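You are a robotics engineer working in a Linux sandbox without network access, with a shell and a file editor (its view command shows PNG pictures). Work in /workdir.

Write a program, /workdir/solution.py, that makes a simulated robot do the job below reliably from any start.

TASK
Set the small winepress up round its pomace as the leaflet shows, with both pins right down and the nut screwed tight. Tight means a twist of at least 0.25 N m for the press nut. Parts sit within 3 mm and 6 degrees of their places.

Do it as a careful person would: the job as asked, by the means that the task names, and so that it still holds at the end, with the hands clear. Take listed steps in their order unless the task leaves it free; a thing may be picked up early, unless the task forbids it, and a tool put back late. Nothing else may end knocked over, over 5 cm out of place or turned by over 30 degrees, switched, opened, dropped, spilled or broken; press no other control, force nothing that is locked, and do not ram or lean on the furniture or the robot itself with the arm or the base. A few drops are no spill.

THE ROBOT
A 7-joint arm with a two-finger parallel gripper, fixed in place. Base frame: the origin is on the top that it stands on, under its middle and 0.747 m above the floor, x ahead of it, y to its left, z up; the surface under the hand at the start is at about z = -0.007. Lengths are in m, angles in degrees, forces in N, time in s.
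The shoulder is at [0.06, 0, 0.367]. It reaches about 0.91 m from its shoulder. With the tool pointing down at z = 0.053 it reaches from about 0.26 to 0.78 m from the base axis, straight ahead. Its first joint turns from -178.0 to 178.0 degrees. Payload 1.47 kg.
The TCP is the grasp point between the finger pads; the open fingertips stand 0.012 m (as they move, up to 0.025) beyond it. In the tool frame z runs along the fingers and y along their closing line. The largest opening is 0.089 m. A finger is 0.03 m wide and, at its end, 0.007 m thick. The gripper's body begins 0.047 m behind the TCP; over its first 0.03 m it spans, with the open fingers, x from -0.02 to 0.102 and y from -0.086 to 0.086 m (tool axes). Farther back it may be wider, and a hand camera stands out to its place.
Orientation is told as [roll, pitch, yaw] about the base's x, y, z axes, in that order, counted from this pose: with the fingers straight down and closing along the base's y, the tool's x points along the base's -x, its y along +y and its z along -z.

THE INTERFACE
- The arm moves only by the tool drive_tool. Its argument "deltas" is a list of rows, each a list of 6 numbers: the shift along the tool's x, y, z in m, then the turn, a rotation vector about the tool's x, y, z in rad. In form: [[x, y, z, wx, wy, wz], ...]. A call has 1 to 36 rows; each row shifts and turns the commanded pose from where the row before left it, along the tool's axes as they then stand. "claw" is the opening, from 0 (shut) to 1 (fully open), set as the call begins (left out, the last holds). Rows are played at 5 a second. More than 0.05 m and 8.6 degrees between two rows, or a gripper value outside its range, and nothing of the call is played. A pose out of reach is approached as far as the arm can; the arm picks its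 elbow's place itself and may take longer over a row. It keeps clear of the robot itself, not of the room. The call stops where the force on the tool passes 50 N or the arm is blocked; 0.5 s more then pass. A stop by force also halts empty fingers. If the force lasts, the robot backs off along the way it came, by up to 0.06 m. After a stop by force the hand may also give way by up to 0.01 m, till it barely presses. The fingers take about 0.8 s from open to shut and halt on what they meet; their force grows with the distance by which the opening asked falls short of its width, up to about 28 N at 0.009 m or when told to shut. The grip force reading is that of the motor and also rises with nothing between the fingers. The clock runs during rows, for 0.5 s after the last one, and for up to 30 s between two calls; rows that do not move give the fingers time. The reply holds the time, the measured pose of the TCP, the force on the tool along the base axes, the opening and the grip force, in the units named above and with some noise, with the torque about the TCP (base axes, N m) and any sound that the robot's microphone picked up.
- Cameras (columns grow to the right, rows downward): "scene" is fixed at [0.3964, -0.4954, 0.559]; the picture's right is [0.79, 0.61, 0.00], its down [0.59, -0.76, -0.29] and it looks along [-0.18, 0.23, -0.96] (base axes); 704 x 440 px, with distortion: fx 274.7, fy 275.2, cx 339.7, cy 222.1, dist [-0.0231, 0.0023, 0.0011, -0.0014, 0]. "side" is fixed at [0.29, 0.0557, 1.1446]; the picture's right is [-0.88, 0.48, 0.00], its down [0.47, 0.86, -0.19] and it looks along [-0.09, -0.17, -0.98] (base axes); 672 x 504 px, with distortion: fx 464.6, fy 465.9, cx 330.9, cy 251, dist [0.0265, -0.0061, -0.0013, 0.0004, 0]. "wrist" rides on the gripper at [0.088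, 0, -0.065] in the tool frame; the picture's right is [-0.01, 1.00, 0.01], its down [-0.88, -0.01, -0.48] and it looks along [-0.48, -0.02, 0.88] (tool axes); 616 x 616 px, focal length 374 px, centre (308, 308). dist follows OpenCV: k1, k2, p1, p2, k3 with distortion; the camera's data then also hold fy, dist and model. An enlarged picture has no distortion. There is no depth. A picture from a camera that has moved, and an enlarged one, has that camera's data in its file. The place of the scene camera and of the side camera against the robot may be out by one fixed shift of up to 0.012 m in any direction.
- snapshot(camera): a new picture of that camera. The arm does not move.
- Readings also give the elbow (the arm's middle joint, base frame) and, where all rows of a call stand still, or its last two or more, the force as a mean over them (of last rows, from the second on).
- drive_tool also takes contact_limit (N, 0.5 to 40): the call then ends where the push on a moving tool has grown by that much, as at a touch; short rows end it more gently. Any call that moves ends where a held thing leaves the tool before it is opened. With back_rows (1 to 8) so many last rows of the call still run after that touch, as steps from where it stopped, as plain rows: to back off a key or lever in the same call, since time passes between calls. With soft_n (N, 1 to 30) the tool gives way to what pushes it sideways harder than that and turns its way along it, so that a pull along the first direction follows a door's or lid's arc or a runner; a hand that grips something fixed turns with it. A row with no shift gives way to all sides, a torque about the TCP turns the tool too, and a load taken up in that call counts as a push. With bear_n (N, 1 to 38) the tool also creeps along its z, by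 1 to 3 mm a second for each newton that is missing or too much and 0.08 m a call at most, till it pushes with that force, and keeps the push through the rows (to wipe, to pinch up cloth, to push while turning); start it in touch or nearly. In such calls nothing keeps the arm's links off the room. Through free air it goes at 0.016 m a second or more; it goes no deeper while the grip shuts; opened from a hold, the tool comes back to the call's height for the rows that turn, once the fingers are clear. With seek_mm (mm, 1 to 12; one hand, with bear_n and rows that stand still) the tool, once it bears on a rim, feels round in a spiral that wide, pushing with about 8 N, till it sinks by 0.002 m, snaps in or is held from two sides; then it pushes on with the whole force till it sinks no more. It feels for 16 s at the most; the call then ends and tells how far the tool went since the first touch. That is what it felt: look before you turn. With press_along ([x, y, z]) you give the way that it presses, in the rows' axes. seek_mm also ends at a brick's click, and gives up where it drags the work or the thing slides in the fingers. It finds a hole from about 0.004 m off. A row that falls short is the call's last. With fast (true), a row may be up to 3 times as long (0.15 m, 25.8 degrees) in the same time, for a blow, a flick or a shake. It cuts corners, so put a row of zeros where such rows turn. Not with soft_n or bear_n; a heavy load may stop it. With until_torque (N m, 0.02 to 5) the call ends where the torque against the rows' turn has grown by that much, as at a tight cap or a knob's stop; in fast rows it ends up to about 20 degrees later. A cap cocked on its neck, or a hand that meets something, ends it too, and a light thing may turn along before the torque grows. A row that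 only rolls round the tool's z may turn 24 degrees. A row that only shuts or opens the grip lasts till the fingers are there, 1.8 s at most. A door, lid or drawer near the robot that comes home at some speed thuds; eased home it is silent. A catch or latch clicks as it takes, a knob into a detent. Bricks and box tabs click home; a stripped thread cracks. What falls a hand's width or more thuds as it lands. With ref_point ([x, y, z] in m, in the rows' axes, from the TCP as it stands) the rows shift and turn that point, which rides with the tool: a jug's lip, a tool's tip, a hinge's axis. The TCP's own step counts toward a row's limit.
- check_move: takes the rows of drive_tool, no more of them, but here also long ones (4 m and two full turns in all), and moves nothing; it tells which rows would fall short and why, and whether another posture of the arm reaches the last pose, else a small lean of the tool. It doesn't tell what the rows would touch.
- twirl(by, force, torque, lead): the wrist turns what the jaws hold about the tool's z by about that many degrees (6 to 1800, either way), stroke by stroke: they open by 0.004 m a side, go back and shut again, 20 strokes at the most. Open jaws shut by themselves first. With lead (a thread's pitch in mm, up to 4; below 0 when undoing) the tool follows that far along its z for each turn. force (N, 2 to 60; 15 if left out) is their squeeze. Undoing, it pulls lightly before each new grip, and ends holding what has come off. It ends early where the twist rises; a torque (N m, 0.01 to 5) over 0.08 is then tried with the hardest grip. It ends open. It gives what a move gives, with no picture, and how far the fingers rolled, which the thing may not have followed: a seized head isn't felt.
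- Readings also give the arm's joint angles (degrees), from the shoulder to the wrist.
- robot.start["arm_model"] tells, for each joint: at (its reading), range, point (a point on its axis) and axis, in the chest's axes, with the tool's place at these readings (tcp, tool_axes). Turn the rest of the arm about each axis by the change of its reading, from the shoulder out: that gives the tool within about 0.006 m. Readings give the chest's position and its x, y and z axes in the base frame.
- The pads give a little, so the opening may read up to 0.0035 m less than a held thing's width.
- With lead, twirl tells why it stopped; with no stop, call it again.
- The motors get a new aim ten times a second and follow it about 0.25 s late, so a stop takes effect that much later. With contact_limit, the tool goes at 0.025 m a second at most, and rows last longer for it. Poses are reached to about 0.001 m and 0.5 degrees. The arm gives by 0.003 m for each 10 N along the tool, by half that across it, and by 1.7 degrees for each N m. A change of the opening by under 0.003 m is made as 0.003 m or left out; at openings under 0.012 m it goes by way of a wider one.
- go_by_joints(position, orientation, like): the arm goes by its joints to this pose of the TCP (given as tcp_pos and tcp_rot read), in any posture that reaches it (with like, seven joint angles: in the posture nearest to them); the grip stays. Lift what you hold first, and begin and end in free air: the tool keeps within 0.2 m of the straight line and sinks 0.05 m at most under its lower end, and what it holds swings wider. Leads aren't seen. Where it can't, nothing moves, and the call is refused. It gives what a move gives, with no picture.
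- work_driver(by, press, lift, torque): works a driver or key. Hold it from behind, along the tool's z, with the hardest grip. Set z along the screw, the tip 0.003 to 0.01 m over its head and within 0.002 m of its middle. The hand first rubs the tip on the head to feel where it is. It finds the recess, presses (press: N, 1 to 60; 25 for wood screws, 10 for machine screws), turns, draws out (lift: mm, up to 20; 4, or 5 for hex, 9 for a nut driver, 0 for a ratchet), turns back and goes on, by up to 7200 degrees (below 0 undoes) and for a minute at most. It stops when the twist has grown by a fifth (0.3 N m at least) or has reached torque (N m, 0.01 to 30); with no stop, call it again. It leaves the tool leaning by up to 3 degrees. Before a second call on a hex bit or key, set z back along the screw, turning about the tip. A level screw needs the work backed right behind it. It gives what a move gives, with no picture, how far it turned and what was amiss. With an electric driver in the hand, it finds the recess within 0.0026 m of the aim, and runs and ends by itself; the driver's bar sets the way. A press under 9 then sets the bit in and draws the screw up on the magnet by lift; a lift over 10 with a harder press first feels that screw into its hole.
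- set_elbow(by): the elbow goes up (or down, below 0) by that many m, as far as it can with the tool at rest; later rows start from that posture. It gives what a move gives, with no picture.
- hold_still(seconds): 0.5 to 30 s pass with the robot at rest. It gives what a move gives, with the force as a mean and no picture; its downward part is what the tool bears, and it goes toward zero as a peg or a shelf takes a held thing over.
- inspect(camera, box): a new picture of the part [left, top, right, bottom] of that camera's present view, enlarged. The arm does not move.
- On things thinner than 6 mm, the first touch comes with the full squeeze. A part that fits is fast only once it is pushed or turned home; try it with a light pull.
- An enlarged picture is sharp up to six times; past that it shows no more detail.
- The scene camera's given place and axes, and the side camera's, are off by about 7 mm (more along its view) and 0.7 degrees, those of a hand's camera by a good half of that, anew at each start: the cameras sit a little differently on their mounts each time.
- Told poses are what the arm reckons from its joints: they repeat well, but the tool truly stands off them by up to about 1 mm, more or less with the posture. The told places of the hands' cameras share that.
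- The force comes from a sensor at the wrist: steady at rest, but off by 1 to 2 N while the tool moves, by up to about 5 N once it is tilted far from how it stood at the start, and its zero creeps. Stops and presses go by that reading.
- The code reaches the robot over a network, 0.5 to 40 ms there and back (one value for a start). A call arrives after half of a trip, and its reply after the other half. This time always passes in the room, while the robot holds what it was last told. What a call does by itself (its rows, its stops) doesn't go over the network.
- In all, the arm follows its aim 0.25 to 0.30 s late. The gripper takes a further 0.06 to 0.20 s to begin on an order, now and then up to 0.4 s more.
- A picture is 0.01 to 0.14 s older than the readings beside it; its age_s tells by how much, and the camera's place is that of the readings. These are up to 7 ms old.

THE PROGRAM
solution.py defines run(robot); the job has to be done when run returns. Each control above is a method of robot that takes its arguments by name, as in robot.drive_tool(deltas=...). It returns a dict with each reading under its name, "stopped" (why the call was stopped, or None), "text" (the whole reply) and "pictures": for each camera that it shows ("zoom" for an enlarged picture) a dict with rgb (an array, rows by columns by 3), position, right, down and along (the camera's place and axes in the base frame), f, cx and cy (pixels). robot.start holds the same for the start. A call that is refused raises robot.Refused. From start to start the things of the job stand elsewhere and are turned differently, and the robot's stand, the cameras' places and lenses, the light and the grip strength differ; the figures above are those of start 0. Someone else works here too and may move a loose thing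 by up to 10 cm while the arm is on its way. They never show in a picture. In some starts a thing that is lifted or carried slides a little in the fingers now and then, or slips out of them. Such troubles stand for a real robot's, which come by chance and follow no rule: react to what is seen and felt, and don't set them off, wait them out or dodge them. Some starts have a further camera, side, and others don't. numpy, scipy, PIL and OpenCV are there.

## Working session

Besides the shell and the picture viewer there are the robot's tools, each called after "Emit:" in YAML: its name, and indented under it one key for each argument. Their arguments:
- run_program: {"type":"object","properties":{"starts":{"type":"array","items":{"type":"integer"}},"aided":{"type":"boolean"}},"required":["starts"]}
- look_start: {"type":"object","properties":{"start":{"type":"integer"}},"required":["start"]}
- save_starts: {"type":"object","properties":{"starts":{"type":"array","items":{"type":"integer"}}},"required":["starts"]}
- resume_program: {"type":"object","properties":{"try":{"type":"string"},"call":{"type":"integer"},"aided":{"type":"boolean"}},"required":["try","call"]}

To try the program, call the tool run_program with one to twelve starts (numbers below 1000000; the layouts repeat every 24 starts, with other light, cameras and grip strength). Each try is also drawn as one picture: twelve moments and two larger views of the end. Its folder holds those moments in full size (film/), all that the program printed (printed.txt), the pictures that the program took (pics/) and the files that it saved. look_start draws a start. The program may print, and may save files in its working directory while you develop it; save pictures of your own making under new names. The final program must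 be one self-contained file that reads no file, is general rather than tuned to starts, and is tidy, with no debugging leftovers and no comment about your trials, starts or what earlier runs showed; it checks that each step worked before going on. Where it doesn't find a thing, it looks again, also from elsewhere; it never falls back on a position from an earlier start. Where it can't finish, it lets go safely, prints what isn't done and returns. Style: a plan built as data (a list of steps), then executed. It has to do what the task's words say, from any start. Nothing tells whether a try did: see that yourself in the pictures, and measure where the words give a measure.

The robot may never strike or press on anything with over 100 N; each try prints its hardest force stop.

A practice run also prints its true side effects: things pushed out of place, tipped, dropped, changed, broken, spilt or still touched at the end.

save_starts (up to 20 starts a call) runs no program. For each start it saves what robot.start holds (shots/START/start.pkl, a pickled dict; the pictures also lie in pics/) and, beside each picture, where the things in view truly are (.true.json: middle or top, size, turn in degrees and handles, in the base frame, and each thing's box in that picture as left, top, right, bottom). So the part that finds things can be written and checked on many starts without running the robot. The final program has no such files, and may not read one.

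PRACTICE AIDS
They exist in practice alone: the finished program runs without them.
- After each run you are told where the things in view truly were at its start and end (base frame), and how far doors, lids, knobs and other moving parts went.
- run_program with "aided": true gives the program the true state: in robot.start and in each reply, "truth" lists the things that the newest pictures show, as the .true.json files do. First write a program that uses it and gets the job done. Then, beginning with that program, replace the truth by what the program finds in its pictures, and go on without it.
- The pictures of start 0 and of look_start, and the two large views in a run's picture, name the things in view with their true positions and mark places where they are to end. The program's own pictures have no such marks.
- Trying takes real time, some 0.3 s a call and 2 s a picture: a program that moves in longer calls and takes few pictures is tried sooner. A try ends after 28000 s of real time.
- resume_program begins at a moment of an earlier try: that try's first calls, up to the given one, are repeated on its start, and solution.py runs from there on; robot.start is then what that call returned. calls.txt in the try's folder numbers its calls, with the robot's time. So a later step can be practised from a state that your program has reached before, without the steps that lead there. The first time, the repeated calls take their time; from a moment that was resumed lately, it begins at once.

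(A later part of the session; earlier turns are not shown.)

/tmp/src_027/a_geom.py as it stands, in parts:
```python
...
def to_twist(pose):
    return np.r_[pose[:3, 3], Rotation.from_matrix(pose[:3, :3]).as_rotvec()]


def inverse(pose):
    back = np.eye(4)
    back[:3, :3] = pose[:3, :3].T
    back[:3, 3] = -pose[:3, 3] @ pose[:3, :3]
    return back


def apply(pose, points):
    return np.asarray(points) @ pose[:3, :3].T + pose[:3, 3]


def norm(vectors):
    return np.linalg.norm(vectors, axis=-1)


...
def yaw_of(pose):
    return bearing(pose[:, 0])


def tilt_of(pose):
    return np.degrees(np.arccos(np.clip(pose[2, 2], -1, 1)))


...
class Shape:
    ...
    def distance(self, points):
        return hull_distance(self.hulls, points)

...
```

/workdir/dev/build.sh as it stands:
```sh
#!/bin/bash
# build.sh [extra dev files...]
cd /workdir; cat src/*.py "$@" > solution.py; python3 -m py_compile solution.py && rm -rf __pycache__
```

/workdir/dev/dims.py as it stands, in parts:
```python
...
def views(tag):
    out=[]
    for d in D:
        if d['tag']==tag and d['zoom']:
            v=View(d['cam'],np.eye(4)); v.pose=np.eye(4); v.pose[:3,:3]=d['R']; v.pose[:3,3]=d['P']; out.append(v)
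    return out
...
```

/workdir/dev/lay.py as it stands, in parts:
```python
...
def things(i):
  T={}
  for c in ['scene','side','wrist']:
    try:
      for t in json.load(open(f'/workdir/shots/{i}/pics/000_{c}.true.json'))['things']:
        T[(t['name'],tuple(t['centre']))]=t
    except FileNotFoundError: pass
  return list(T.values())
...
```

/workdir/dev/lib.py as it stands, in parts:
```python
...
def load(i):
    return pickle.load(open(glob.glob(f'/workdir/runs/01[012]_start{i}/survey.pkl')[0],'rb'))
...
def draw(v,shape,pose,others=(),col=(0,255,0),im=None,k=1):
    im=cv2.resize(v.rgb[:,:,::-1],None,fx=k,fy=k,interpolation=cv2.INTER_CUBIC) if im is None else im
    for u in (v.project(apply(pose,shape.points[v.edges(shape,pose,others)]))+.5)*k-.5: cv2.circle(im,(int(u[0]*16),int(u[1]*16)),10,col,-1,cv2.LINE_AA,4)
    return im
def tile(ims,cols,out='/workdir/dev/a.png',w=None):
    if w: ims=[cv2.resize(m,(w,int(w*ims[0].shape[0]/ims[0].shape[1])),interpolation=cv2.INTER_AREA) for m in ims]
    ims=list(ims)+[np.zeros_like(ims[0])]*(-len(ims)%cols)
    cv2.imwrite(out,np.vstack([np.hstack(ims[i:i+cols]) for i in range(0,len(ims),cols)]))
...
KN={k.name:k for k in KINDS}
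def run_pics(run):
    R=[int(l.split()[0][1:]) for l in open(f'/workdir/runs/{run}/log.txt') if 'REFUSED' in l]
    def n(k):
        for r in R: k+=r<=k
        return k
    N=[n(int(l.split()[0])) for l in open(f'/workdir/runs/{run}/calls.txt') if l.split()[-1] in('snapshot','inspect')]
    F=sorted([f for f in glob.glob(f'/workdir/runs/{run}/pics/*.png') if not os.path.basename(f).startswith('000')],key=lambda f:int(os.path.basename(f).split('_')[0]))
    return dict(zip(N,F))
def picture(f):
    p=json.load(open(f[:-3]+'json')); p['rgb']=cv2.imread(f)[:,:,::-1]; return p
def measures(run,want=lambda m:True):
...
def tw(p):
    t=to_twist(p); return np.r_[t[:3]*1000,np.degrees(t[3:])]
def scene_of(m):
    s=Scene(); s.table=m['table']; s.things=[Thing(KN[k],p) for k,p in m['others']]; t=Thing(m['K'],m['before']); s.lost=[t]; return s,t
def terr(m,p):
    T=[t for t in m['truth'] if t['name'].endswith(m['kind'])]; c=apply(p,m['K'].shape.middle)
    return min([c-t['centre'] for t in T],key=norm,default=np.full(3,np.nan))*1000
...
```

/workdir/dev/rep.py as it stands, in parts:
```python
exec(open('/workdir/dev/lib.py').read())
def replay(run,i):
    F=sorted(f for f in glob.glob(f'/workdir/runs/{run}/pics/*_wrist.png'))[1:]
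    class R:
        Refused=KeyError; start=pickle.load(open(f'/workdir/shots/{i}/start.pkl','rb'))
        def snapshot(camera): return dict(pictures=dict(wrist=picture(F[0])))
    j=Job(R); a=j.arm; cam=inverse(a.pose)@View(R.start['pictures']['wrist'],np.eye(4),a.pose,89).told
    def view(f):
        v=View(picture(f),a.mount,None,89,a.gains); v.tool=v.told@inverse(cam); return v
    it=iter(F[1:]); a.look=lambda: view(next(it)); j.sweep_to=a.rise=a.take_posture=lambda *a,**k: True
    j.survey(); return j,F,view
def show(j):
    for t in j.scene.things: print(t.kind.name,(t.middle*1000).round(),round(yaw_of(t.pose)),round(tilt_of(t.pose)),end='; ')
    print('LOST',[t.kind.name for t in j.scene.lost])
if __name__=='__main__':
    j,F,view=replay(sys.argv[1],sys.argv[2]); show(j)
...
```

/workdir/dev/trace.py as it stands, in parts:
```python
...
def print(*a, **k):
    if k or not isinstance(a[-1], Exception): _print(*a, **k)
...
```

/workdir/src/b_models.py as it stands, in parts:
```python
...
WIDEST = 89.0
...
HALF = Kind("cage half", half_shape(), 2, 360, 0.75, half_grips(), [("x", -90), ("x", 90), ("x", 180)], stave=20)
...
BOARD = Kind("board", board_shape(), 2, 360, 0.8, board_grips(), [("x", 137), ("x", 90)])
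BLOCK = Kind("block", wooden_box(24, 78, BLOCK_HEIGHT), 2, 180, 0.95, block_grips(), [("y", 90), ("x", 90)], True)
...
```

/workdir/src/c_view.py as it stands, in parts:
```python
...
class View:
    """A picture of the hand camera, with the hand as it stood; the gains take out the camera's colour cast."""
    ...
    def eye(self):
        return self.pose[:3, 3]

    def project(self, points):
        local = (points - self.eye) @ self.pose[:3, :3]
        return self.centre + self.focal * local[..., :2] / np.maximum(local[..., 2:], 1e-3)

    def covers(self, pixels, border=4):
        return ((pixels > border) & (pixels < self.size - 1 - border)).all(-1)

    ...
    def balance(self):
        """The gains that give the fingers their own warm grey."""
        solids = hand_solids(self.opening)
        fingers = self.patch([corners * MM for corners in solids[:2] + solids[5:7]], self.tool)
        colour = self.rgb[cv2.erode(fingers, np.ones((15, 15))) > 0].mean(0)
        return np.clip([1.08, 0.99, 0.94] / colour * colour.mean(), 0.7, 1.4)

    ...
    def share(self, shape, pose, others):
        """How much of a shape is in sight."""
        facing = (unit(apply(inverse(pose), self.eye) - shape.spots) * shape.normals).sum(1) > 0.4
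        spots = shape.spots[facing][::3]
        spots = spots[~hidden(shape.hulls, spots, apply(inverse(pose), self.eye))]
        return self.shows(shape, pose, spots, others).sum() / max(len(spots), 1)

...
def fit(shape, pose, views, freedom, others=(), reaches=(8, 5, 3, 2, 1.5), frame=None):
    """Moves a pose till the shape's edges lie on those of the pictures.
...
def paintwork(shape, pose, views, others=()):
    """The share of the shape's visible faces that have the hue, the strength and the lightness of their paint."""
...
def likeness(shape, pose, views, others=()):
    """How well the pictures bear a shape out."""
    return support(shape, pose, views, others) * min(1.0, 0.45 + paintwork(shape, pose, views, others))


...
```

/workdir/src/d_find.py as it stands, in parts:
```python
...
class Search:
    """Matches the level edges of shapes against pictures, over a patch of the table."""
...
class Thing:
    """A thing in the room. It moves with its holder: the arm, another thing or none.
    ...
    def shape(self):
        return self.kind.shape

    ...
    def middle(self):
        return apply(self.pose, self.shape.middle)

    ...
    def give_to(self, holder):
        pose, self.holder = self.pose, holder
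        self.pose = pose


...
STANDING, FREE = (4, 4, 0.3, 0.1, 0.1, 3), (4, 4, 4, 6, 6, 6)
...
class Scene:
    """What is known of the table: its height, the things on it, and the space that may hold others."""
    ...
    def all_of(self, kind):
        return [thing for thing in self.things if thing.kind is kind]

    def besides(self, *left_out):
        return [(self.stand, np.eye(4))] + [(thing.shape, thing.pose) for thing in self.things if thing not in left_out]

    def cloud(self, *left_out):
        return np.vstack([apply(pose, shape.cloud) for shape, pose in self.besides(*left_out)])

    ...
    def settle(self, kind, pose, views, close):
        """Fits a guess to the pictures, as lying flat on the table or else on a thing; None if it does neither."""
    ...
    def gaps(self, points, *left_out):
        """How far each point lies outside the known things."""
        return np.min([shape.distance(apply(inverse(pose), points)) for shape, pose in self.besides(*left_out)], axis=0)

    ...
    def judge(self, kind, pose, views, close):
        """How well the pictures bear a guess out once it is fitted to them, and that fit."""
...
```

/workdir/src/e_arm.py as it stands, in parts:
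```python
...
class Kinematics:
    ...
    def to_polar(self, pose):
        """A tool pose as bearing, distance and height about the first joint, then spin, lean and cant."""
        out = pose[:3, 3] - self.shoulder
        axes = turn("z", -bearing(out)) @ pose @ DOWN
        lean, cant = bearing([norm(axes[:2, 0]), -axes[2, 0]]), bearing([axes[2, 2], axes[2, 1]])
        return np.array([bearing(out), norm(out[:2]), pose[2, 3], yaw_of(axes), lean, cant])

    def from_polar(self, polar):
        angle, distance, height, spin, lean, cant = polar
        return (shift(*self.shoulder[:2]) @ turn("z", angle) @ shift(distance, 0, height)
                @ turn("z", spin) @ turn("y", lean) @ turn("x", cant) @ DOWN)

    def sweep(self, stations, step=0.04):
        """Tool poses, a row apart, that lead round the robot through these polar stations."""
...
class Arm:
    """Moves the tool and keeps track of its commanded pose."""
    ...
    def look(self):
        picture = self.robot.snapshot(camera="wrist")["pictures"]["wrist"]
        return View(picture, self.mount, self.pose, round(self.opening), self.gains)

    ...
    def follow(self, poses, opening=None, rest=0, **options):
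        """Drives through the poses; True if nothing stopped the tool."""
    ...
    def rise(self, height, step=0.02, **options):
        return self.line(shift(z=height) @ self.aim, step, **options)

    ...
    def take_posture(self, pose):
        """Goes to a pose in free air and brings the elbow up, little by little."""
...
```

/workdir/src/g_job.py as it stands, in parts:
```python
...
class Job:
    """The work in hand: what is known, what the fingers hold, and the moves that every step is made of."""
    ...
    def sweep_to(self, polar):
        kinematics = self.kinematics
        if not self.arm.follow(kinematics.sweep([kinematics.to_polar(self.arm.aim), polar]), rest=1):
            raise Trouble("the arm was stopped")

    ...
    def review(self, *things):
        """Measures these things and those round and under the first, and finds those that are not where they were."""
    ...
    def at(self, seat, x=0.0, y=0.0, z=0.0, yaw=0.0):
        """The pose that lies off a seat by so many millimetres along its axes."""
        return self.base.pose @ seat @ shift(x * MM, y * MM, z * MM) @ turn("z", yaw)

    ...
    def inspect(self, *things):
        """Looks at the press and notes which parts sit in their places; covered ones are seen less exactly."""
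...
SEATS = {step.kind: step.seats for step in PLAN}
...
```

View /workdir/dev/a.png

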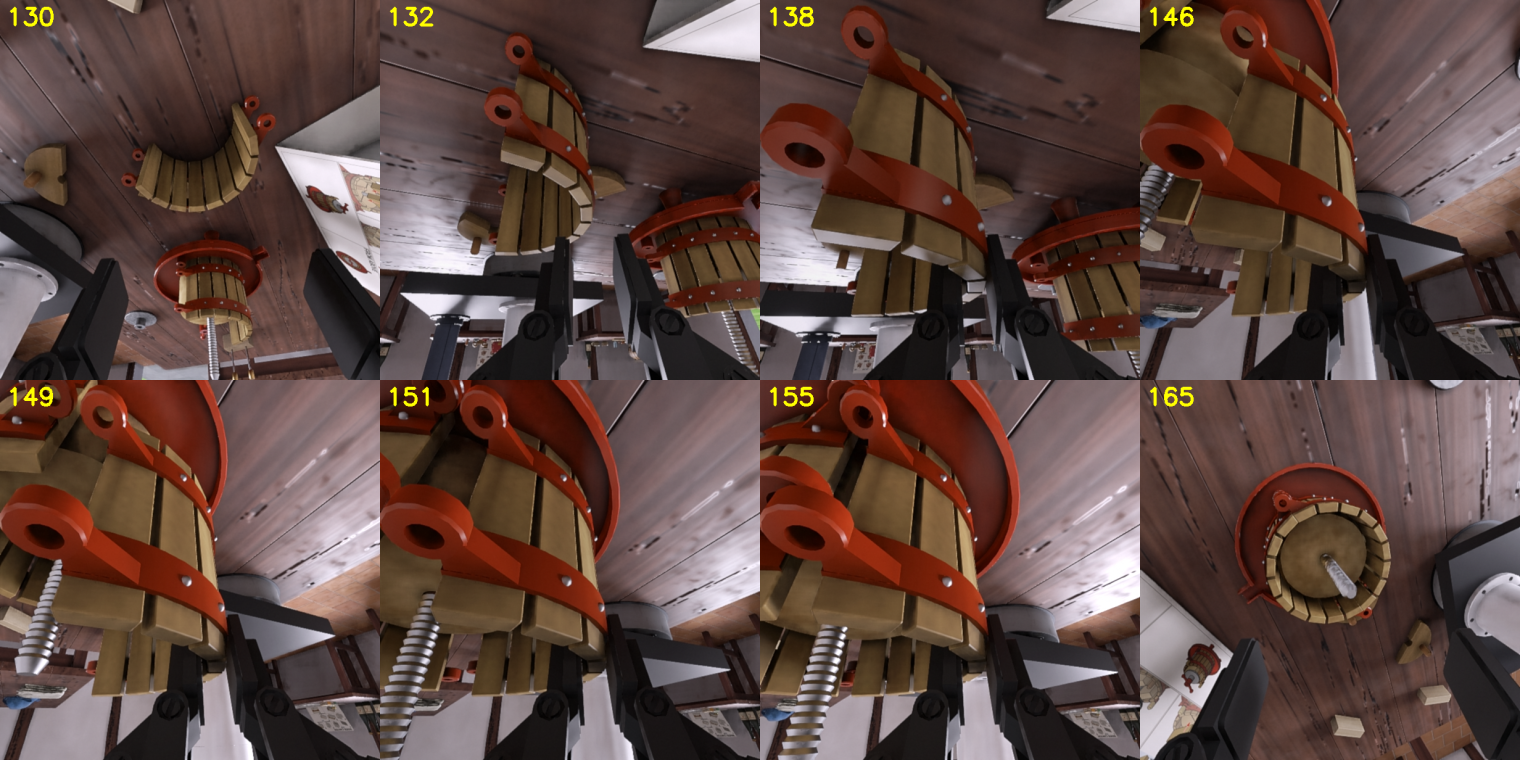

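```bash
cd /workdir && cat > dev/rep2.py <<'E'
exec(open('/workdir/dev/rep.py').read().split("if __name__")[0])
j,F,view=replay('035_start125',125)
N=[int(os.path.basename(f)[:3]) for f in F]
def P(n):
    v=view(f'/workdir/runs/035_start125/pics/{n:03d}_wrist.png'); v.n=n; return v
def feed(*ns):
    q=iter(ns); j.arm.look=lambda: P(next(q))
j.travel=lambda *a,**k: None; sc=j.scene
me=sc.measure; fi=sc.find
def d(t): return f"{t.kind.name} {(t.middle*1000).round()} {round(yaw_of(t.pose))} {round(tilt_of(t.pose))}"
def measure(t,views,*a,**k):
    ok=me(t,views,*a,**k); print([v.n for v in views],'measure',ok,d(t),round(likeness(t.shape,t.pose,views,sc.besides(t)),2),[round(v.share(t.shape,t.pose,sc.besides(t)),2) for v in views]); return ok
def find(t,search,close):
    pickle.dump(dict(table=sc.table,things=[(x.kind.name,x.pose) for x in sc.things],me=(t.kind.name,t.pose),mount=j.arm.mount),open(f'/tmp/f125_{t.kind.name}_{search.views[-1].n}.pkl','wb'))
    fi(t,search,close); print([v.n for v in search.views],'FIND',t in sc.things,d(t),round(likeness(t.shape,t.pose,search.views,sc.besides(t)),2))
sc.measure=measure; sc.find=find
H=sc.all_of(HALF)
feed(38,40); j.inspect(); feed(44,50); j.review(H[0]); feed(60,62); j.inspect(); feed(66,68); j.review(H[1])
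H[1].pose=max([j.at(s) for s in SEATS[HALF]],key=lambda p:likeness(HALF.shape,p,[P(100)],sc.besides(H[1]))); H[1].give_to(j.base)
feed(100,104,108,111); j.inspect(H[1]); show(j)
feed(108,111,115,122); j.review(H[0]); feed(126,130); j.review(H[0]); show(j)
E
OMP_NUM_THREADS=1 python3 dev/rep2.py
```

```text
[38, 40] measure True press base [ 329. -218.  126.] -77 0 0.88 [np.float64(1.0), np.float64(1.0)]
[38, 40] measure True board [351. -10.  20.] -47 0 0.76 [np.float64(1.0), np.float64(1.0)]
[44, 50] measure True cage half [388. 119.  52.] -178 0 0.84 [np.float64(1.0), np.float64(1.0)]
[44, 50] measure True board [351. -11.  20.] -47 0 0.84 [np.float64(1.0), np.float64(1.0)]
[44, 50] measure True board [178. 112.  20.] 47 0 0.82 [np.float64(1.0), np.float64(1.0)]
[44, 50] measure True block [412. 254.  14.] 42 0 0.94 [np.float64(1.0), np.float64(1.0)]
[60, 62] measure True press base [ 329. -219.  126.] -77 0 0.88 [np.float64(1.0), np.float64(1.0)]
[60, 62] measure True board [352. -11.  20.] -47 0 0.84 [np.float64(1.0), np.float64(0.45)]
[66, 68] measure True cage half [ 371. -474.   52.] 120 0 0.73 [np.float64(1.0), np.float64(1.0)]
[66, 68] measure True nut [ 179. -523.   11.] 60 0 0.78 [np.float64(0.64), np.float64(1.0)]
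[66, 68] measure True pin block [ 239. -660.   16.] 8 0 0.78 [np.float64(0.86), np.float64(0.95)]
[66, 68] measure True pin [ 213. -663.   61.] 8 1 0.69 [np.float64(0.91), np.float64(0.84)]
[66, 68] measure True pin [ 265. -660.   61.] 8 1 0.68 [np.float64(0.81), np.float64(0.82)]
[100, 104] measure True press base [ 329. -219.  126.] -77 0 0.82 [np.float64(0.77), np.float64(0.77)]
[100, 104] measure True cage half [ 348. -214.   98.] -77 0 0.75 [np.float64(1.0), np.float64(0.81)]
[100, 104] measure True board [352. -10.  20.] -48 0 0.75 [np.float64(0.43), np.float64(1.0)]
press base [ 329. -219.  126.] -77 0; leaflet [ 655. -199.  130.] -80 0; cage half [388. 119.  52.] -178 0; cage half [ 348. -214.   98.] -77 0; board [352. -10.  20.] -48 0; board [178. 112.  20.] 47 0; plate [  17. -402.   11.] 0 0; nut [ 179. -523.   11.] 60 0; pin block [ 239. -660.   16.] 8 0; block [171. 303.  14.] 62 0; block [412. 254.  14.] 42 0; pin [ 213. -663.   61.] 8 1; pin [ 265. -660.   61.] 8 1; LOST []
[108, 111] measure False cage half [388. 119.  52.] -178 0 0.04 [np.float64(1.0), np.float64(1.0)]
[108, 111] measure False board [352. -10.  20.] -48 0 0.27 [np.float64(1.0), np.float64(1.0)]
[108, 111] measure True board [180. 110.  20.] 48 0 0.55 [np.float64(1.0), np.float64(1.0)]
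[108, 111] measure True block [412. 252.  14.] 41 0 0.76 [np.float64(1.0), np.float64(1.0)]
[108, 111, 115, 122] FIND True cage half [423.  48.  53.] -180 0 0.8
[108, 111, 115, 122] FIND True board [ 238. -190.   36.] -114 162 0.52
[126, 130] measure True cage half [423.  47.  53.] -180 0 0.87 [np.float64(1.0), np.float64(1.0)]
press base [ 329. -219.  126.] -77 0; leaflet [ 655. -199.  130.] -80 0; cage half [ 348. -214.   98.] -77 0; cage half [423.  47.  53.] -180 0; board [180. 110.  20.] 48 0; board [ 238. -190.   36.] -114 162; plate [  17. -402.   11.] 0 0; nut [ 179. -523.   11.] 60 0; pin block [ 239. -660.   16.] 8 0; block [171. 303.  14.] 62 0; block [412. 252.  14.] 41 0; pin [ 213. -663.   61.] 8 1; pin [ 265. -660.   61.] 8 1; LOST []
```

```bash
cd /workdir && cat > dev/rep3.py <<'E'
exec(open('/workdir/dev/lib.py').read())
st=pickle.load(open('/workdir/shots/125/start.pkl','rb')); D='/workdir/runs/035_start125/pics/'
class R:
    Refused=KeyError; start=st
    def snapshot(camera): return dict(pictures=dict(wrist=picture(D+'001_wrist.png')))
a=Arm(R); cam=inverse(a.pose)@View(st['pictures']['wrist'],np.eye(4),a.pose,89).told
S=pickle.load(open('/tmp/f125_board_122.pkl','rb'))
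def P(n):
    v=View(picture(D+f'{n:03d}_wrist.png'),S['mount'],None,89,a.gains); v.tool=v.told@inverse(cam); return v
sc=Scene(); sc.table=S['table']; sc.things=[Thing(KN[k],p) for k,p in S['things']]; t=Thing(BOARD,S['me'][1]); sc.lost=[t]
V=[P(n) for n in (108,111,115,122)]; O=sc.besides(); old=t.pose
if __name__=='__main__':
  print('old',[round(likeness(t.shape,old,[v],O),2) for v in V],[round(float(v.share(t.shape,old,O)),2) for v in V],paintwork(t.shape,old,V,O),sc.judge(BOARD,old,V,True)[0])
  s=sc.settle(BOARD,old,V,True); print(None if s is None else tw(inverse(old)@s)); print(tw(inverse(old)@fit(t.shape,old,V,FREE,O,(8,6,4,3,2,1.5))))
  c=t.middle[:2]; sc.find(t,Search(V,c-.27,c+.27,sc.table,.0025),True); new=t.pose
  print('new',(t.middle*1000).round(),[round(likeness(t.shape,new,[v],O),2) for v in V],[round(float(v.share(t.shape,new,O)),2) for v in V],paintwork(t.shape,new,V,O))
  tile([draw(v,t.shape,new,O,(255,0,255),draw(v,t.shape,old,O)) for v in V],2,w=616)
E
OMP_NUM_THREADS=1 python3 dev/rep3.py; sed -n '34,400p' src/c_view.py | grep -n "def \|^class"
```

```text
old [np.float64(0.52), np.float64(0.17), np.float64(0.21), np.float64(0.83)] [0.69, 0.97, 0.13, 1.0] 1.0 0.7026115290303659
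[ 0.09 -0.73 -0.35 -0.   -0.01  0.99]
[-0.11 -0.29  2.75  0.6   0.49  0.76]
new [ 238. -190.   36.] [np.float64(0.79), np.float64(0.1), np.float64(0.38), 0.0] [0.62, 0.17, 0.74, 0.0] 0.34408602150537637
2:    def covers(self, pixels, border=4):
5:    def colours(self, pixels):
10:    def warp(self, corner, cell):
15:    def plan(self, image, corner, cell, size):
19:    def patch(self, solids, pose):
28:    def balance(self):
36:    def clear(self):
42:    def strokes(self):
53:    def shows(self, shape, pose, local, others):
70:    def edges(self, shape, pose, others=()):
75:    def share(self, shape, pose, others):
82:    def probe(self, shape, pose, index, reach):
98:    def match(self, shape, pose, index, reach):
110:def align(shape, place, size, views, others, reaches):
140:def twist_scale(freedom):
144:def fit(shape, pose, views, freedom, others=(), reaches=(8, 5, 3, 2, 1.5), frame=None):
153:    def place(state, view=None):
159:def calibrate(shape, pose, views):
163:    def place(state, view):
171:def support(shape, pose, views, others=()):
188:def pinpoint(pose, view, pinch):
205:def paintwork(shape, pose, views, others=()):
220:def likeness(shape, pose, views, others=()):
225:def on_table(view, others, table):
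227:    def grain(light, clear):
```

View /workdir/dev/a.png

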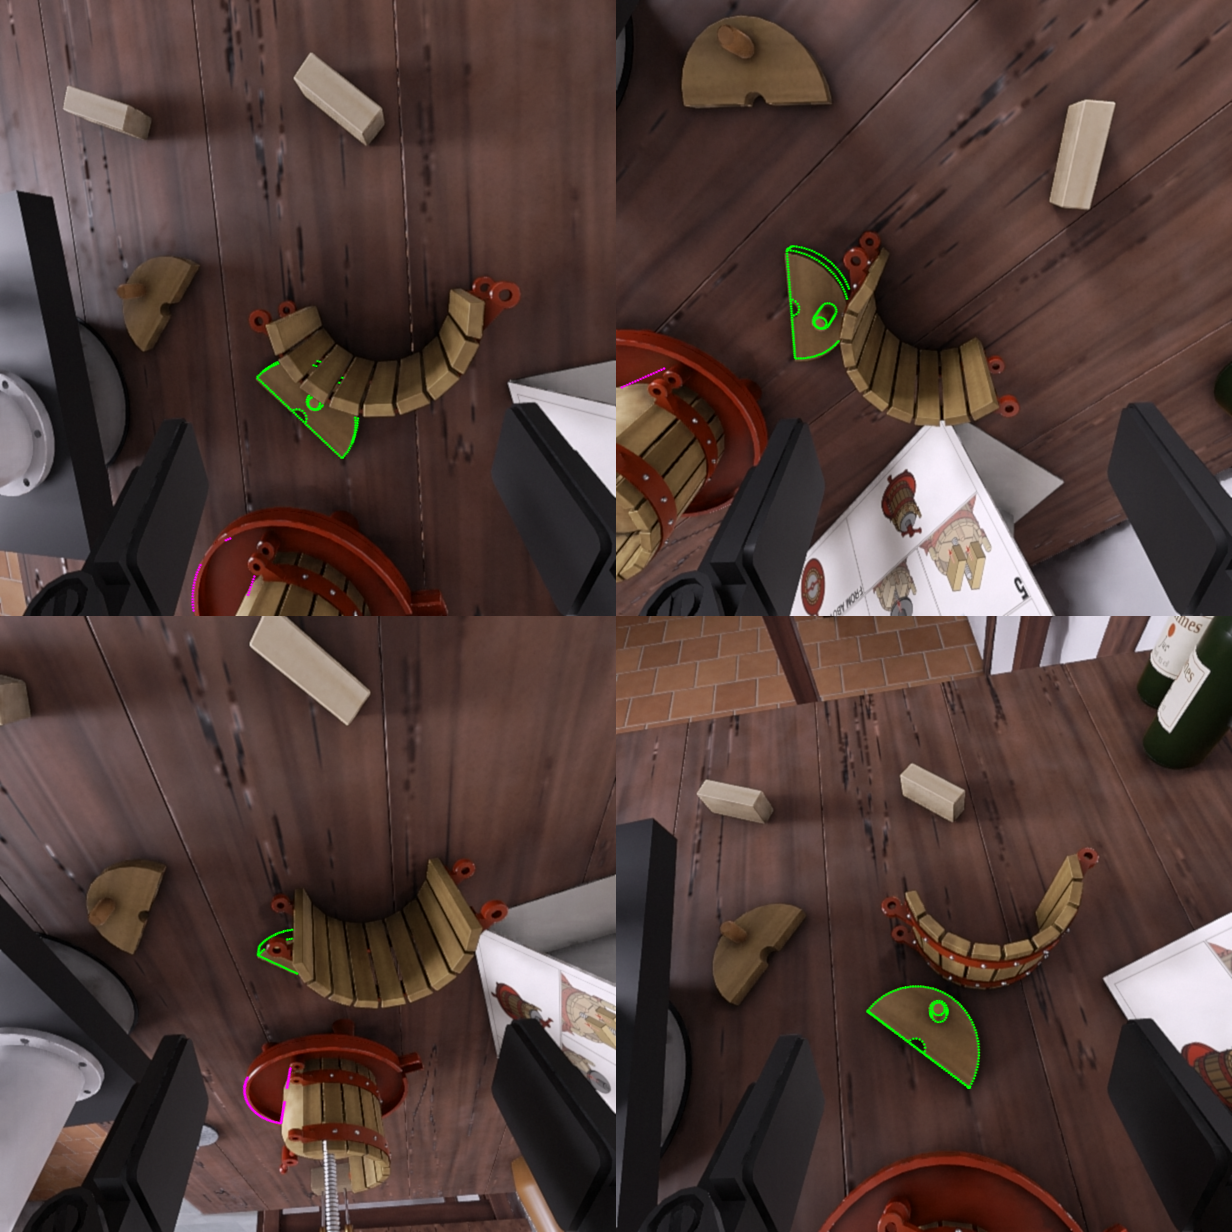

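```bash
cd /workdir && sed -n '86,114p;204,219p;238,256p' src/c_view.py; sed -n '135,200p' src/e_arm.py; cat > dev/rep4.py <<'E'
exec(open('/workdir/dev/rep3.py').read().split("if __name__")[0])
sc.things.append(t)
for n in (44,50,108,111,115,122,126,130):
    v=P(n); o=[]
    for x in sc.things:
        if x.kind in (BOARD,BLOCK) and v.share(x.shape,x.pose,sc.besides(x))>.6:
            p=fit(x.shape,x.pose,[v],STANDING,sc.besides(x)); o.append((v.project(apply(p,x.shape.middle))-v.project(x.middle)).round(1).tolist())
    print(n,json.load(open(D+f'{n:03d}_wrist.json'))['age_s'],(a.kinematics.to_polar(v.tool)*[1,1000,1000,1,1,1]).round().astype(int).tolist(),o)
E
OMP_NUM_THREADS=1 python3 dev/rep4.py
```

```text
    def shows(self, shape, pose, local, others):
        """Which of these points of a shape are in the picture and hidden by nothing."""
        points = apply(pose, local)
        seen = self.covers(self.project(points))
        seen[seen] = ~hidden(shape.hulls, local[seen], apply(inverse(pose), self.eye))
        sight = apply(pose, shape.middle) - self.eye
        screens = [(hand_hulls(self.opening)[:FINGER_HULLS + 1], self.tool)]
        for other, place in others:
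            towards = apply(place, other.middle) - self.eye
            share = np.clip(towards @ sight / (sight @ sight), 0, 1)
            if norm(towards - share * sight) < other.radius + share * shape.radius:
                screens.append((other.hulls, place))
        for hulls, place in screens:
            back = inverse(place)
            seen[seen] = ~hidden(hulls, apply(back, points[seen]), apply(back, self.eye), 0.5 * MM)
        return seen

    def edges(self, shape, pose, others=()):
        """Indices of the shape's edge samples that can be seen."""
        facing = np.flatnonzero(shape.outline(apply(inverse(pose), self.eye))[0])
        return facing[self.shows(shape, pose, shape.points[facing], others)]

    def share(self, shape, pose, others):
        """How much of a shape is in sight."""
        facing = (unit(apply(inverse(pose), self.eye) - shape.spots) * shape.normals).sum(1) > 0.4
        spots = shape.spots[facing][::3]
        spots = spots[~hidden(shape.hulls, spots, apply(inverse(pose), self.eye))]
        return self.shows(shape, pose, spots, others).sum() / max(len(spots), 1)

def support(shape, pose, views, others=()):
    """The share of the shape's visible edges that the pictures show."""
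    met = total = 0.0
    for view in views:
        index = view.edges(shape, pose, others)
        if len(index) < 8:
            continue
        slack = np.clip(round(1.2 * MM * view.focal / norm(apply(pose, shape.middle) - view.eye)) / 2, 1, 3)
        _, _, weights, contrast = view.probe(shape, pose, index, slack)
        low, mid, high = contrast[:, :-2], contrast[:, 1:-1], contrast[:, 2:]
        peak = np.where((mid >= low) & (mid > high), mid, 0).max(1)
        weights = weights * np.where(shape.outline(apply(inverse(pose), view.eye))[1][index], 1.0, 0.5)
        met += weights @ np.clip((peak - 0.7) / 2.3, 0, 1)
        total += weights.sum()
    return met / (total + 2)

def paintwork(shape, pose, views, others=()):
    """The share of the shape's visible faces that have the hue, the strength and the lightness of their paint."""
    right = []
    for view in views:
        facing = (unit(apply(inverse(pose), view.eye) - shape.spots) * shape.normals).sum(1) > 0.4
        index = np.flatnonzero(facing & np.isin(shape.paints, list(PAINTS)))[::3]
        index = index[view.shows(shape, pose, shape.spots[index], others)]
        if len(index):
            light, *tint = view.colours(view.project(apply(pose, shape.spots[index]))).T
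            first, last, weak, strong, dark = np.array([PAINTS[paint] for paint in shape.paints[index]]).T
            hue, strength = bearing(tint), np.hypot(*tint) / (light + 16)
            right += list((hue >= first) & (hue <= last) & (strength >= weak) & (strength <= strong) & (light >= dark))
    return np.mean(right or 1)


def likeness(shape, pose, views, others=()):
    """How well the pictures bear a shape out."""
    return support(shape, pose, views, others) * min(1.0, 0.45 + paintwork(shape, pose, views, others))

            if stopped:
                return False
        return True

    def line(self, goal, step=0.045, **options):
        return self.follow(between(self.aim, goal, step), **options)

    def trim(self, local=np.eye(4)):
        """Counts further moves from where a point that rides with the tool has come to rest."""
        self.aim = shift(*((self.pose - self.aim) @ local)[:3, 3]) @ self.aim

    def rise(self, height, step=0.02, **options):
        return self.line(shift(z=height) @ self.aim, step, **options)

    def set_fingers(self, opening):
        self.follow([self.aim], opening)

    def take_posture(self, pose):
        """Goes to a pose in free air and brings the elbow up, little by little."""
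        joints = self.kinematics.solve([pose])[0][0]
        angles = Rotation.from_matrix((pose @ turn("y", 180))[:3, :3]).as_euler("xyz", degrees=True)
        for like in np.linspace(self.joints, joints, 2 + int(abs(joints - self.joints)[2] / 28))[1:]:
            self.reading = self.robot.go_by_joints(position=pose[:3, 3].tolist(), orientation=angles.tolist(),
                                                   like=like.tolist())
            self.aim = self.pose

    def mend_posture(self):
        with suppress(self.robot.Refused):
            self.take_posture(self.aim)
44 0.11 [1, 308, 237, 79, -35, 0] [[-2.4, -2.8], [-1.4, -1.0], [-1.1, -1.9], [-0.4, 1.2]]
50 0.109 [19, 346, 270, 60, -5, 0] [[-2.8, -1.8], [-1.4, -2.1]]
108 0.104 [8, 377, 253, 72, -20, 15] [[-2.3, -2.5], [-1.7, -1.1], [-1.4, -2.1], [-1.2, 1.2]]
111 0.132 [19, 352, 269, 121, -5, 0] [[0.0, 0.0], [-0.4, 0.1], [-1.3, 2.5]]
115 0.112 [27, 378, 264, 53, 10, 0] [[-3.0, -1.1], [-1.5, -1.0]]
122 0.127 [-13, 303, 255, 92, -50, 0] [[-2.0, -4.0], [-1.1, -2.7], [-0.5, -2.9], [-0.8, -0.2]]
126 0.104 [-1, 340, 262, 69, -20, 0] [[-3.1, -1.6], [-1.7, -1.6], [-0.3, 1.5]]
130 0.121 [14, 394, 264, 54, 10, 0] [[-3.4, -0.5]]
```

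```bash
cd /workdir && cat > dev/lagtest.py <<'E'


def run(robot):
    job = Job(robot); arm = job.arm; k = job.kinematics
    arm.rise(0.48 - arm.aim[2, 3], 0.045, opening=WIDEST)
    arm.take_posture(k.from_polar([k.to_polar(arm.aim)[0], 0.42, 0.5, 0, -27, 0]))
    job.sweep_to([8, .377, .45, 72, -20, 15]); job.sweep_to([8, .377, .27, 72, -20, 15])
    for rest in (0, 1):
      for p in ([19, .352, .27, 121, -5, 0], [27, .378, .27, 53, 10, 0], [0, .33, .28, 92, -40, 0], [8, .377, .27, 72, -20, 15]):
        arm.follow(k.sweep([k.to_polar(arm.aim), p]), rest=rest)
        a = arm.look(); pa = arm.pose; arm.reading = robot.hold_still(seconds=1); b = arm.look()
        A, B = (cv2.cvtColor(v.rgb, cv2.COLOR_RGB2GRAY) for v in (a, b))
        pts = cv2.goodFeaturesToTrack(A[:400], 200, .02, 10); q, ok, _ = cv2.calcOpticalFlowPyrLK(A, B, pts, None)
        t = to_twist(inverse(a.told) @ b.told)
        print(rest, 'flow', np.median((q - pts)[ok[:, 0] > 0, 0], 0).round(2), 'told', (t[:3] * 1000).round(1), np.degrees(t[3:]).round(2))
E
dev/build.sh dev/lagtest.py
```

```text
(no output)
```

Emit:
run_program:
  starts: [125]
  aided: true

```text
start 125: the program ran to its end; ended at 41 s after 37 calls; force stops 0; side effects: none; picture: runs/038_start125/film.png
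truly, at the start (base frame, m): press base middle [0.329, -0.22, 0.108], turned -77.0 degrees; cage half middle [0.389, 0.119, 0.054], turned 2.0 degrees; cage half middle [0.372, -0.474, 0.054], turned -61.0 degrees; locking pin middle [0.213, -0.663, 0.063], turned -82.0 degrees; locking pin middle [0.264, -0.658, 0.063], turned -53.0 degrees; half-moon board middle [0.352, -0.012, 0.021], turned 133.0 degrees; press block middle [0.172, 0.303, 0.016], turned -119.0 degrees; half-moon board middle [0.18, 0.112, 0.021], turned -133.0 degrees; press block middle [0.413, 0.253, 0.016], turned -139.0 degrees; pressure plate middle [0.018, -0.403, 0.013], turned -166.0 degrees; press nut middle [0.178, -0.523, 0.014], turned -120.0 degrees
truly, at the end (base frame, m): press base middle [0.329, -0.22, 0.108], turned -77.0 degrees; cage half middle [0.389, 0.119, 0.054], turned 2.0 degrees; cage half middle [0.372, -0.474, 0.054], turned -61.0 degrees; locking pin middle [0.213, -0.663, 0.063], turned -82.0 degrees; locking pin middle [0.264, -0.658, 0.063], turned -53.0 degrees; half-moon board middle [0.352, -0.012, 0.021], turned 133.0 degrees; press block middle [0.172, 0.303, 0.016], turned -119.0 degrees; half-moon board middle [0.18, 0.112, 0.021], turned -133.0 degrees; press block middle [0.413, 0.253, 0.016], turned -139.0 degrees; pressure plate middle [0.018, -0.403, 0.013], turned -166.0 degrees; press nut middle [0.178, -0.523, 0.014], turned -120.0 degrees; leaflet middle [0.654, -0.199, 0.131], turned -81.0 degrees; apple juice bottle middle [0.734, 0.258, 0.154], turned -133.0 degrees
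0 flow [0.08 0.55] told [ 0.3  0.1 -0.2] [ 0.06 -0.06  0.16]
0 flow [ 0.19 -0.03] told [-0.4  0.2  0. ] [ 0.04  0.08 -0.12]
0 flow [ 1.03 -0.61] told [ 0.1 -0.6  0.3] [-0.17 -0.15  0.  ]
0 flow [-0.21 -0.11] told [-0.3  0.3 -0.1] [0.11 0.07 0.01]
1 flow [0.29 0.41] told [0.1 0.1 0.1] [ 0.04 -0.06  0.07]
1 flow [0.04 0.04] told [-0.1  0.2  0.1] [ 0.03  0.03 -0.04]
1 flow [ 0.39 -0.84] told [0. 0. 0.] [-0.08 -0.03 -0.01]
1 flow [-0.13  0.03] told [-0.1  0.5 -0.1] [0.06 0.04 0.04]
```

```bash
cd /workdir && dev/build.sh && cat > dev/corp.py <<'E'
exec(open('/workdir/dev/lib.py').read())
from multiprocessing import Pool
def stats(s,K,p,V):
    O=s.besides(); V=[v for v in V if v.covers(v.project(apply(p,K.shape.coarse))).mean()>.4]
    g=s.gaps(apply(p,K.shape.cloud)); d=K.shape.distance(apply(inverse(p),s.cloud()))
    return f"m{likeness(K.shape,p,V,O)/K.clarity:.2f} p{paintwork(K.shape,p,V,O):.2f} in{(g<0).mean():.2f} deep{-g.min()*1000:.0f}/{-d.min()*1000:.0f} n{(d<-.003).sum()} t{tilt_of(p):.0f}"
def one(run):
    o=[]
    try:
        g=View(picture(sorted(glob.glob(f'/workdir/runs/{run}/pics/*_wrist.png'))[0]),np.eye(4),np.eye(4),89)
        for m in measures(run,lambda m:m.get('find') and m['ok']):
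            s,t=scene_of(m); P=run_pics(run); g.tool=g.told@inverse(m['V'][0].told)@m['V'][0].tool; G=g.balance()
            V=[View(picture(P[n]),m['mount'],tl,op,G) for n,tl,op in m['views']]
            o.append((m['kind'],f"{run.replace('_start',':')}#{m['n']} {m['kind'][-5:]} e{norm(terr(m,m['after'])):.0f} "+stats(s,m['K'],m['after'],V)))
    except Exception as e: o.append(('z',f'{run} ERR {e!r}'[:60]))
    return o
if __name__=='__main__':
    runs=[os.path.basename(os.path.dirname(f)) for f in sorted(glob.glob('/workdir/runs/0[23]*/measures.pkl')) if f.split('/')[-2][:3]>='025']
    with Pool(os.cpu_count()) as p: R=sorted(sum(p.map(one,runs,1),[]))
    pickle.dump(R,open('/tmp/corp.pkl','wb')); print(len(runs),len(R))
    import re
    for k,l in R:
        x=re.search(r'e(\S+) m(\S+) p(\S+) in(\S+) deep(\S+)/(\S+) n(\d+)',l)
        if not x or not float(x[1])<5 or float(x[2])<.85 or float(x[3])<.7 or int(x[7])>0: print(l)
E
nproc; time OMP_NUM_THREADS=1 python3 dev/corp.py; cat > dev/rep5.py <<'E'
exec(open('/workdir/dev/corp.py').read().split("def one")[0])
exec(open('/workdir/dev/rep3.py').read().split("if __name__")[0])
print(stats(sc,BOARD,old,V)); c=t.middle[:2]; t0=time.time(); sc.find(t,Search(V,c-.27,c+.27,sc.table,.0025),True); ok=t in sc.things
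if ok: sc.things.remove(t)
print(ok,(t.middle*1000).round(),stats(sc,BOARD,t.pose,V),time.time()-t0)
E
OMP_NUM_THREADS=1 python3 dev/rep5.py
```

```text
2
65 76
028:84#402 block e1 m0.80 p1.00 in0.00 deep-44/-32 n0 t90
029:89#291 board e164 m1.06 p1.00 in0.03 deep2/5 n2 t4
027:75#121  half e12 m0.96 p0.94 in0.00 deep2/3 n0 t90
027:72#217 block e2 m0.88 p1.00 in0.00 deep1/18 n35 t2
028:84#81 block e5 m0.74 p1.00 in0.00 deep1/18 n68 t1
m0.64 p1.00 in0.00 deep-12/-13 n0 t0
True [ 238. -190.   36.] m0.81 p0.39 in0.17 deep2/8 n95 t162 25.609431505203247
real	0m12.706s
user	0m23.002s
sys	0m1.056s
```

```bash
cd /workdir && python3 - <<'E'
import pickle,re,collections
R=pickle.load(open('/tmp/corp.pkl','rb')); D=collections.defaultdict(list)
for k,l in R:
    x=re.search(r'e(\S+) m(\S+) p(\S+) in(\S+) ',l); D[k].append([float(a) for a in x.groups()])
for k,v in D.items(): print(k,len(v),'min merit',min(a[1] for a in v),'paint',sorted(a[2] for a in v)[:3],'in',sorted(a[3] for a in v)[-3:])
E
sed -n 1,84p src/d_find.py; sed -n 1,11p src/c_view.py; cat dev/force.py
```

```text
block 24 min merit 0.8 paint [0.99, 0.99, 0.99] in [0.0, 0.0, 0.0]
board 12 min merit 0.92 paint [0.99, 1.0, 1.0] in [0.0, 0.0, 0.03]
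cage half 10 min merit 0.93 paint [0.94, 0.95, 0.95] in [0.0, 0.0, 0.0]
nut 5 min merit 1.05 paint [0.92, 0.93, 0.93] in [0.0, 0.0, 0.0]
pin 17 min merit 1.01 paint [0.72, 0.74, 0.78] in [0.14, 0.14, 0.16]
pin block 2 min merit 0.74 paint [1.0, 1.0] in [0.0, 0.0]
plate 6 min merit 0.93 paint [0.99, 1.0, 1.0] in [0.0, 0.0, 0.0]


# ---------------------------------------------------------------- finding things

class Search:
    """Matches the level edges of shapes against pictures, over a patch of the table."""

    def __init__(self, views, low, high, table, cell):
        self.views, self.cell = views, cell
        self.corner = np.r_[low, table]
        self.size = np.ceil((np.array(high) - low) / cell).astype(int)
        self.layers = {}

    def layer(self, height):
        """The pictures' edges laid out on one level, by direction."""
        if height not in self.layers:
            corner, total, seen = self.corner + [0, 0, height], 0, 0
            for view in self.views:
                width = 1 + 2 * round(0.75 * self.cell * view.focal / max(view.eye[2] - corner[2], 0.1))
                spread = [cv2.dilate(image, np.ones((width, width))) for image in view.strokes]
                total = total + np.array([view.plan(image, corner, self.cell, self.size) for image in spread])
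                seen = seen + view.plan(view.clear, corner, self.cell, self.size)
            self.layers[height] = (total / (seen + 0.15) * 255).astype(np.uint8)
        return self.layers[height]

    def likely(self, shape, rest, symmetry, count):
        """The likeliest poses, with their scores, of a shape that lies over the table in the given way."""
        points, tangents = apply(rest, shape.points), shape.tangents @ rest[:3, :3].T
        above = apply(inverse(rest), apply(rest, shape.middle) + [0, 0, 10])
        upper = np.maximum(shape.left @ rest[2, :3], shape.right @ rest[2, :3]) > 0.1
        index = np.flatnonzero(shape.outline(above)[0] & upper & (np.abs(tangents[:, 2]) < 0.7))
        index = index[~hidden(shape.hulls, shape.points[index], above)]
        index = index[thinned(points[index], max(2 * self.cell, shape.lengths[index].sum() / 50))]
        layers = [self.layer(round(z / 0.005) * 0.005) for z in points[index, 2]]
        border = int(norm(points[:, :2]).max() / self.cell) + 2
        columns, rows = self.size - 2 * border
        best, yaws = np.zeros((rows, columns), np.uint16), np.zeros((rows, columns))
        turns = max(1, round(np.radians(symmetry) * shape.radius / (2.5 * self.cell)))
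        for yaw in np.arange(turns) * symmetry / turns:
            cells = (apply(turn("z", yaw), points[index]) / self.cell).round().astype(int) + border
            runs = ((bearing(tangents[index].T) + yaw) / 22.5).round().astype(int) % 8
            score = np.zeros_like(best)
            for layer, (x, y, _), run in zip(layers, cells, runs):
                score += layer[run, y:y + rows, x:x + columns]
            yaws[score > best] = yaw
            best = np.maximum(best, score)
        best, poses = blurred(best.astype(np.float32), 0.8), []
        for _ in range(count):
            _, score, _, (x, y) = cv2.minMaxLoc(best)
            cv2.circle(best, (x, y), round(0.4 * shape.radius / self.cell), 0.0, -1)
            place = self.corner + np.array([x + border, y + border, 0]) * self.cell
            poses.append((score / (len(index) + 8), shift(*place) @ turn("z", yaws[y, x]) @ rest))
        return poses

    def best(self, kind, tilts, count, height=0.0):
        """The likeliest poses of a thing at one of these tilts, whose lowest point is at this height."""
        rests = [shift(z=height) @ kind.shape.laid(tilt) for tilt in tilts]
        found = []
        for rest in rests:
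            symmetry = kind.symmetry if abs(rest[2, 2]) > 0.99 else 360
            found += self.likely(kind.shape, rest, symmetry, max(2, count // len(rests)))
        return [pose for _, pose in sorted(found, key=lambda find: -find[0])[:count]]


@dataclass(eq=False)
class Thing:
    """A thing in the room. It moves with its holder: the arm, another thing or none.

    seat is the place in the press in which it has been seen to sit; nudges counts how often it was set right there.
    """
    kind: Kind
    local: np.ndarray
    holder: object = None
    seat: object = None
    nudges: int = 0

    @property
    def shape(self):
        return self.kind.shape

    @property
    def middle(self):
        return apply(self.pose, self.shape.middle)


# ---------------------------------------------------------------- pictures

def warped(image, warp, size):
    return cv2.warpPerspective(image, warp, tuple(size), flags=cv2.INTER_LINEAR | cv2.WARP_INVERSE_MAP)


def blurred(image, width):
    return cv2.GaussianBlur(image, (0, 0), width)


for _st in PLAN:
    if _st.slack < 2: _st.slack = 0.9
```

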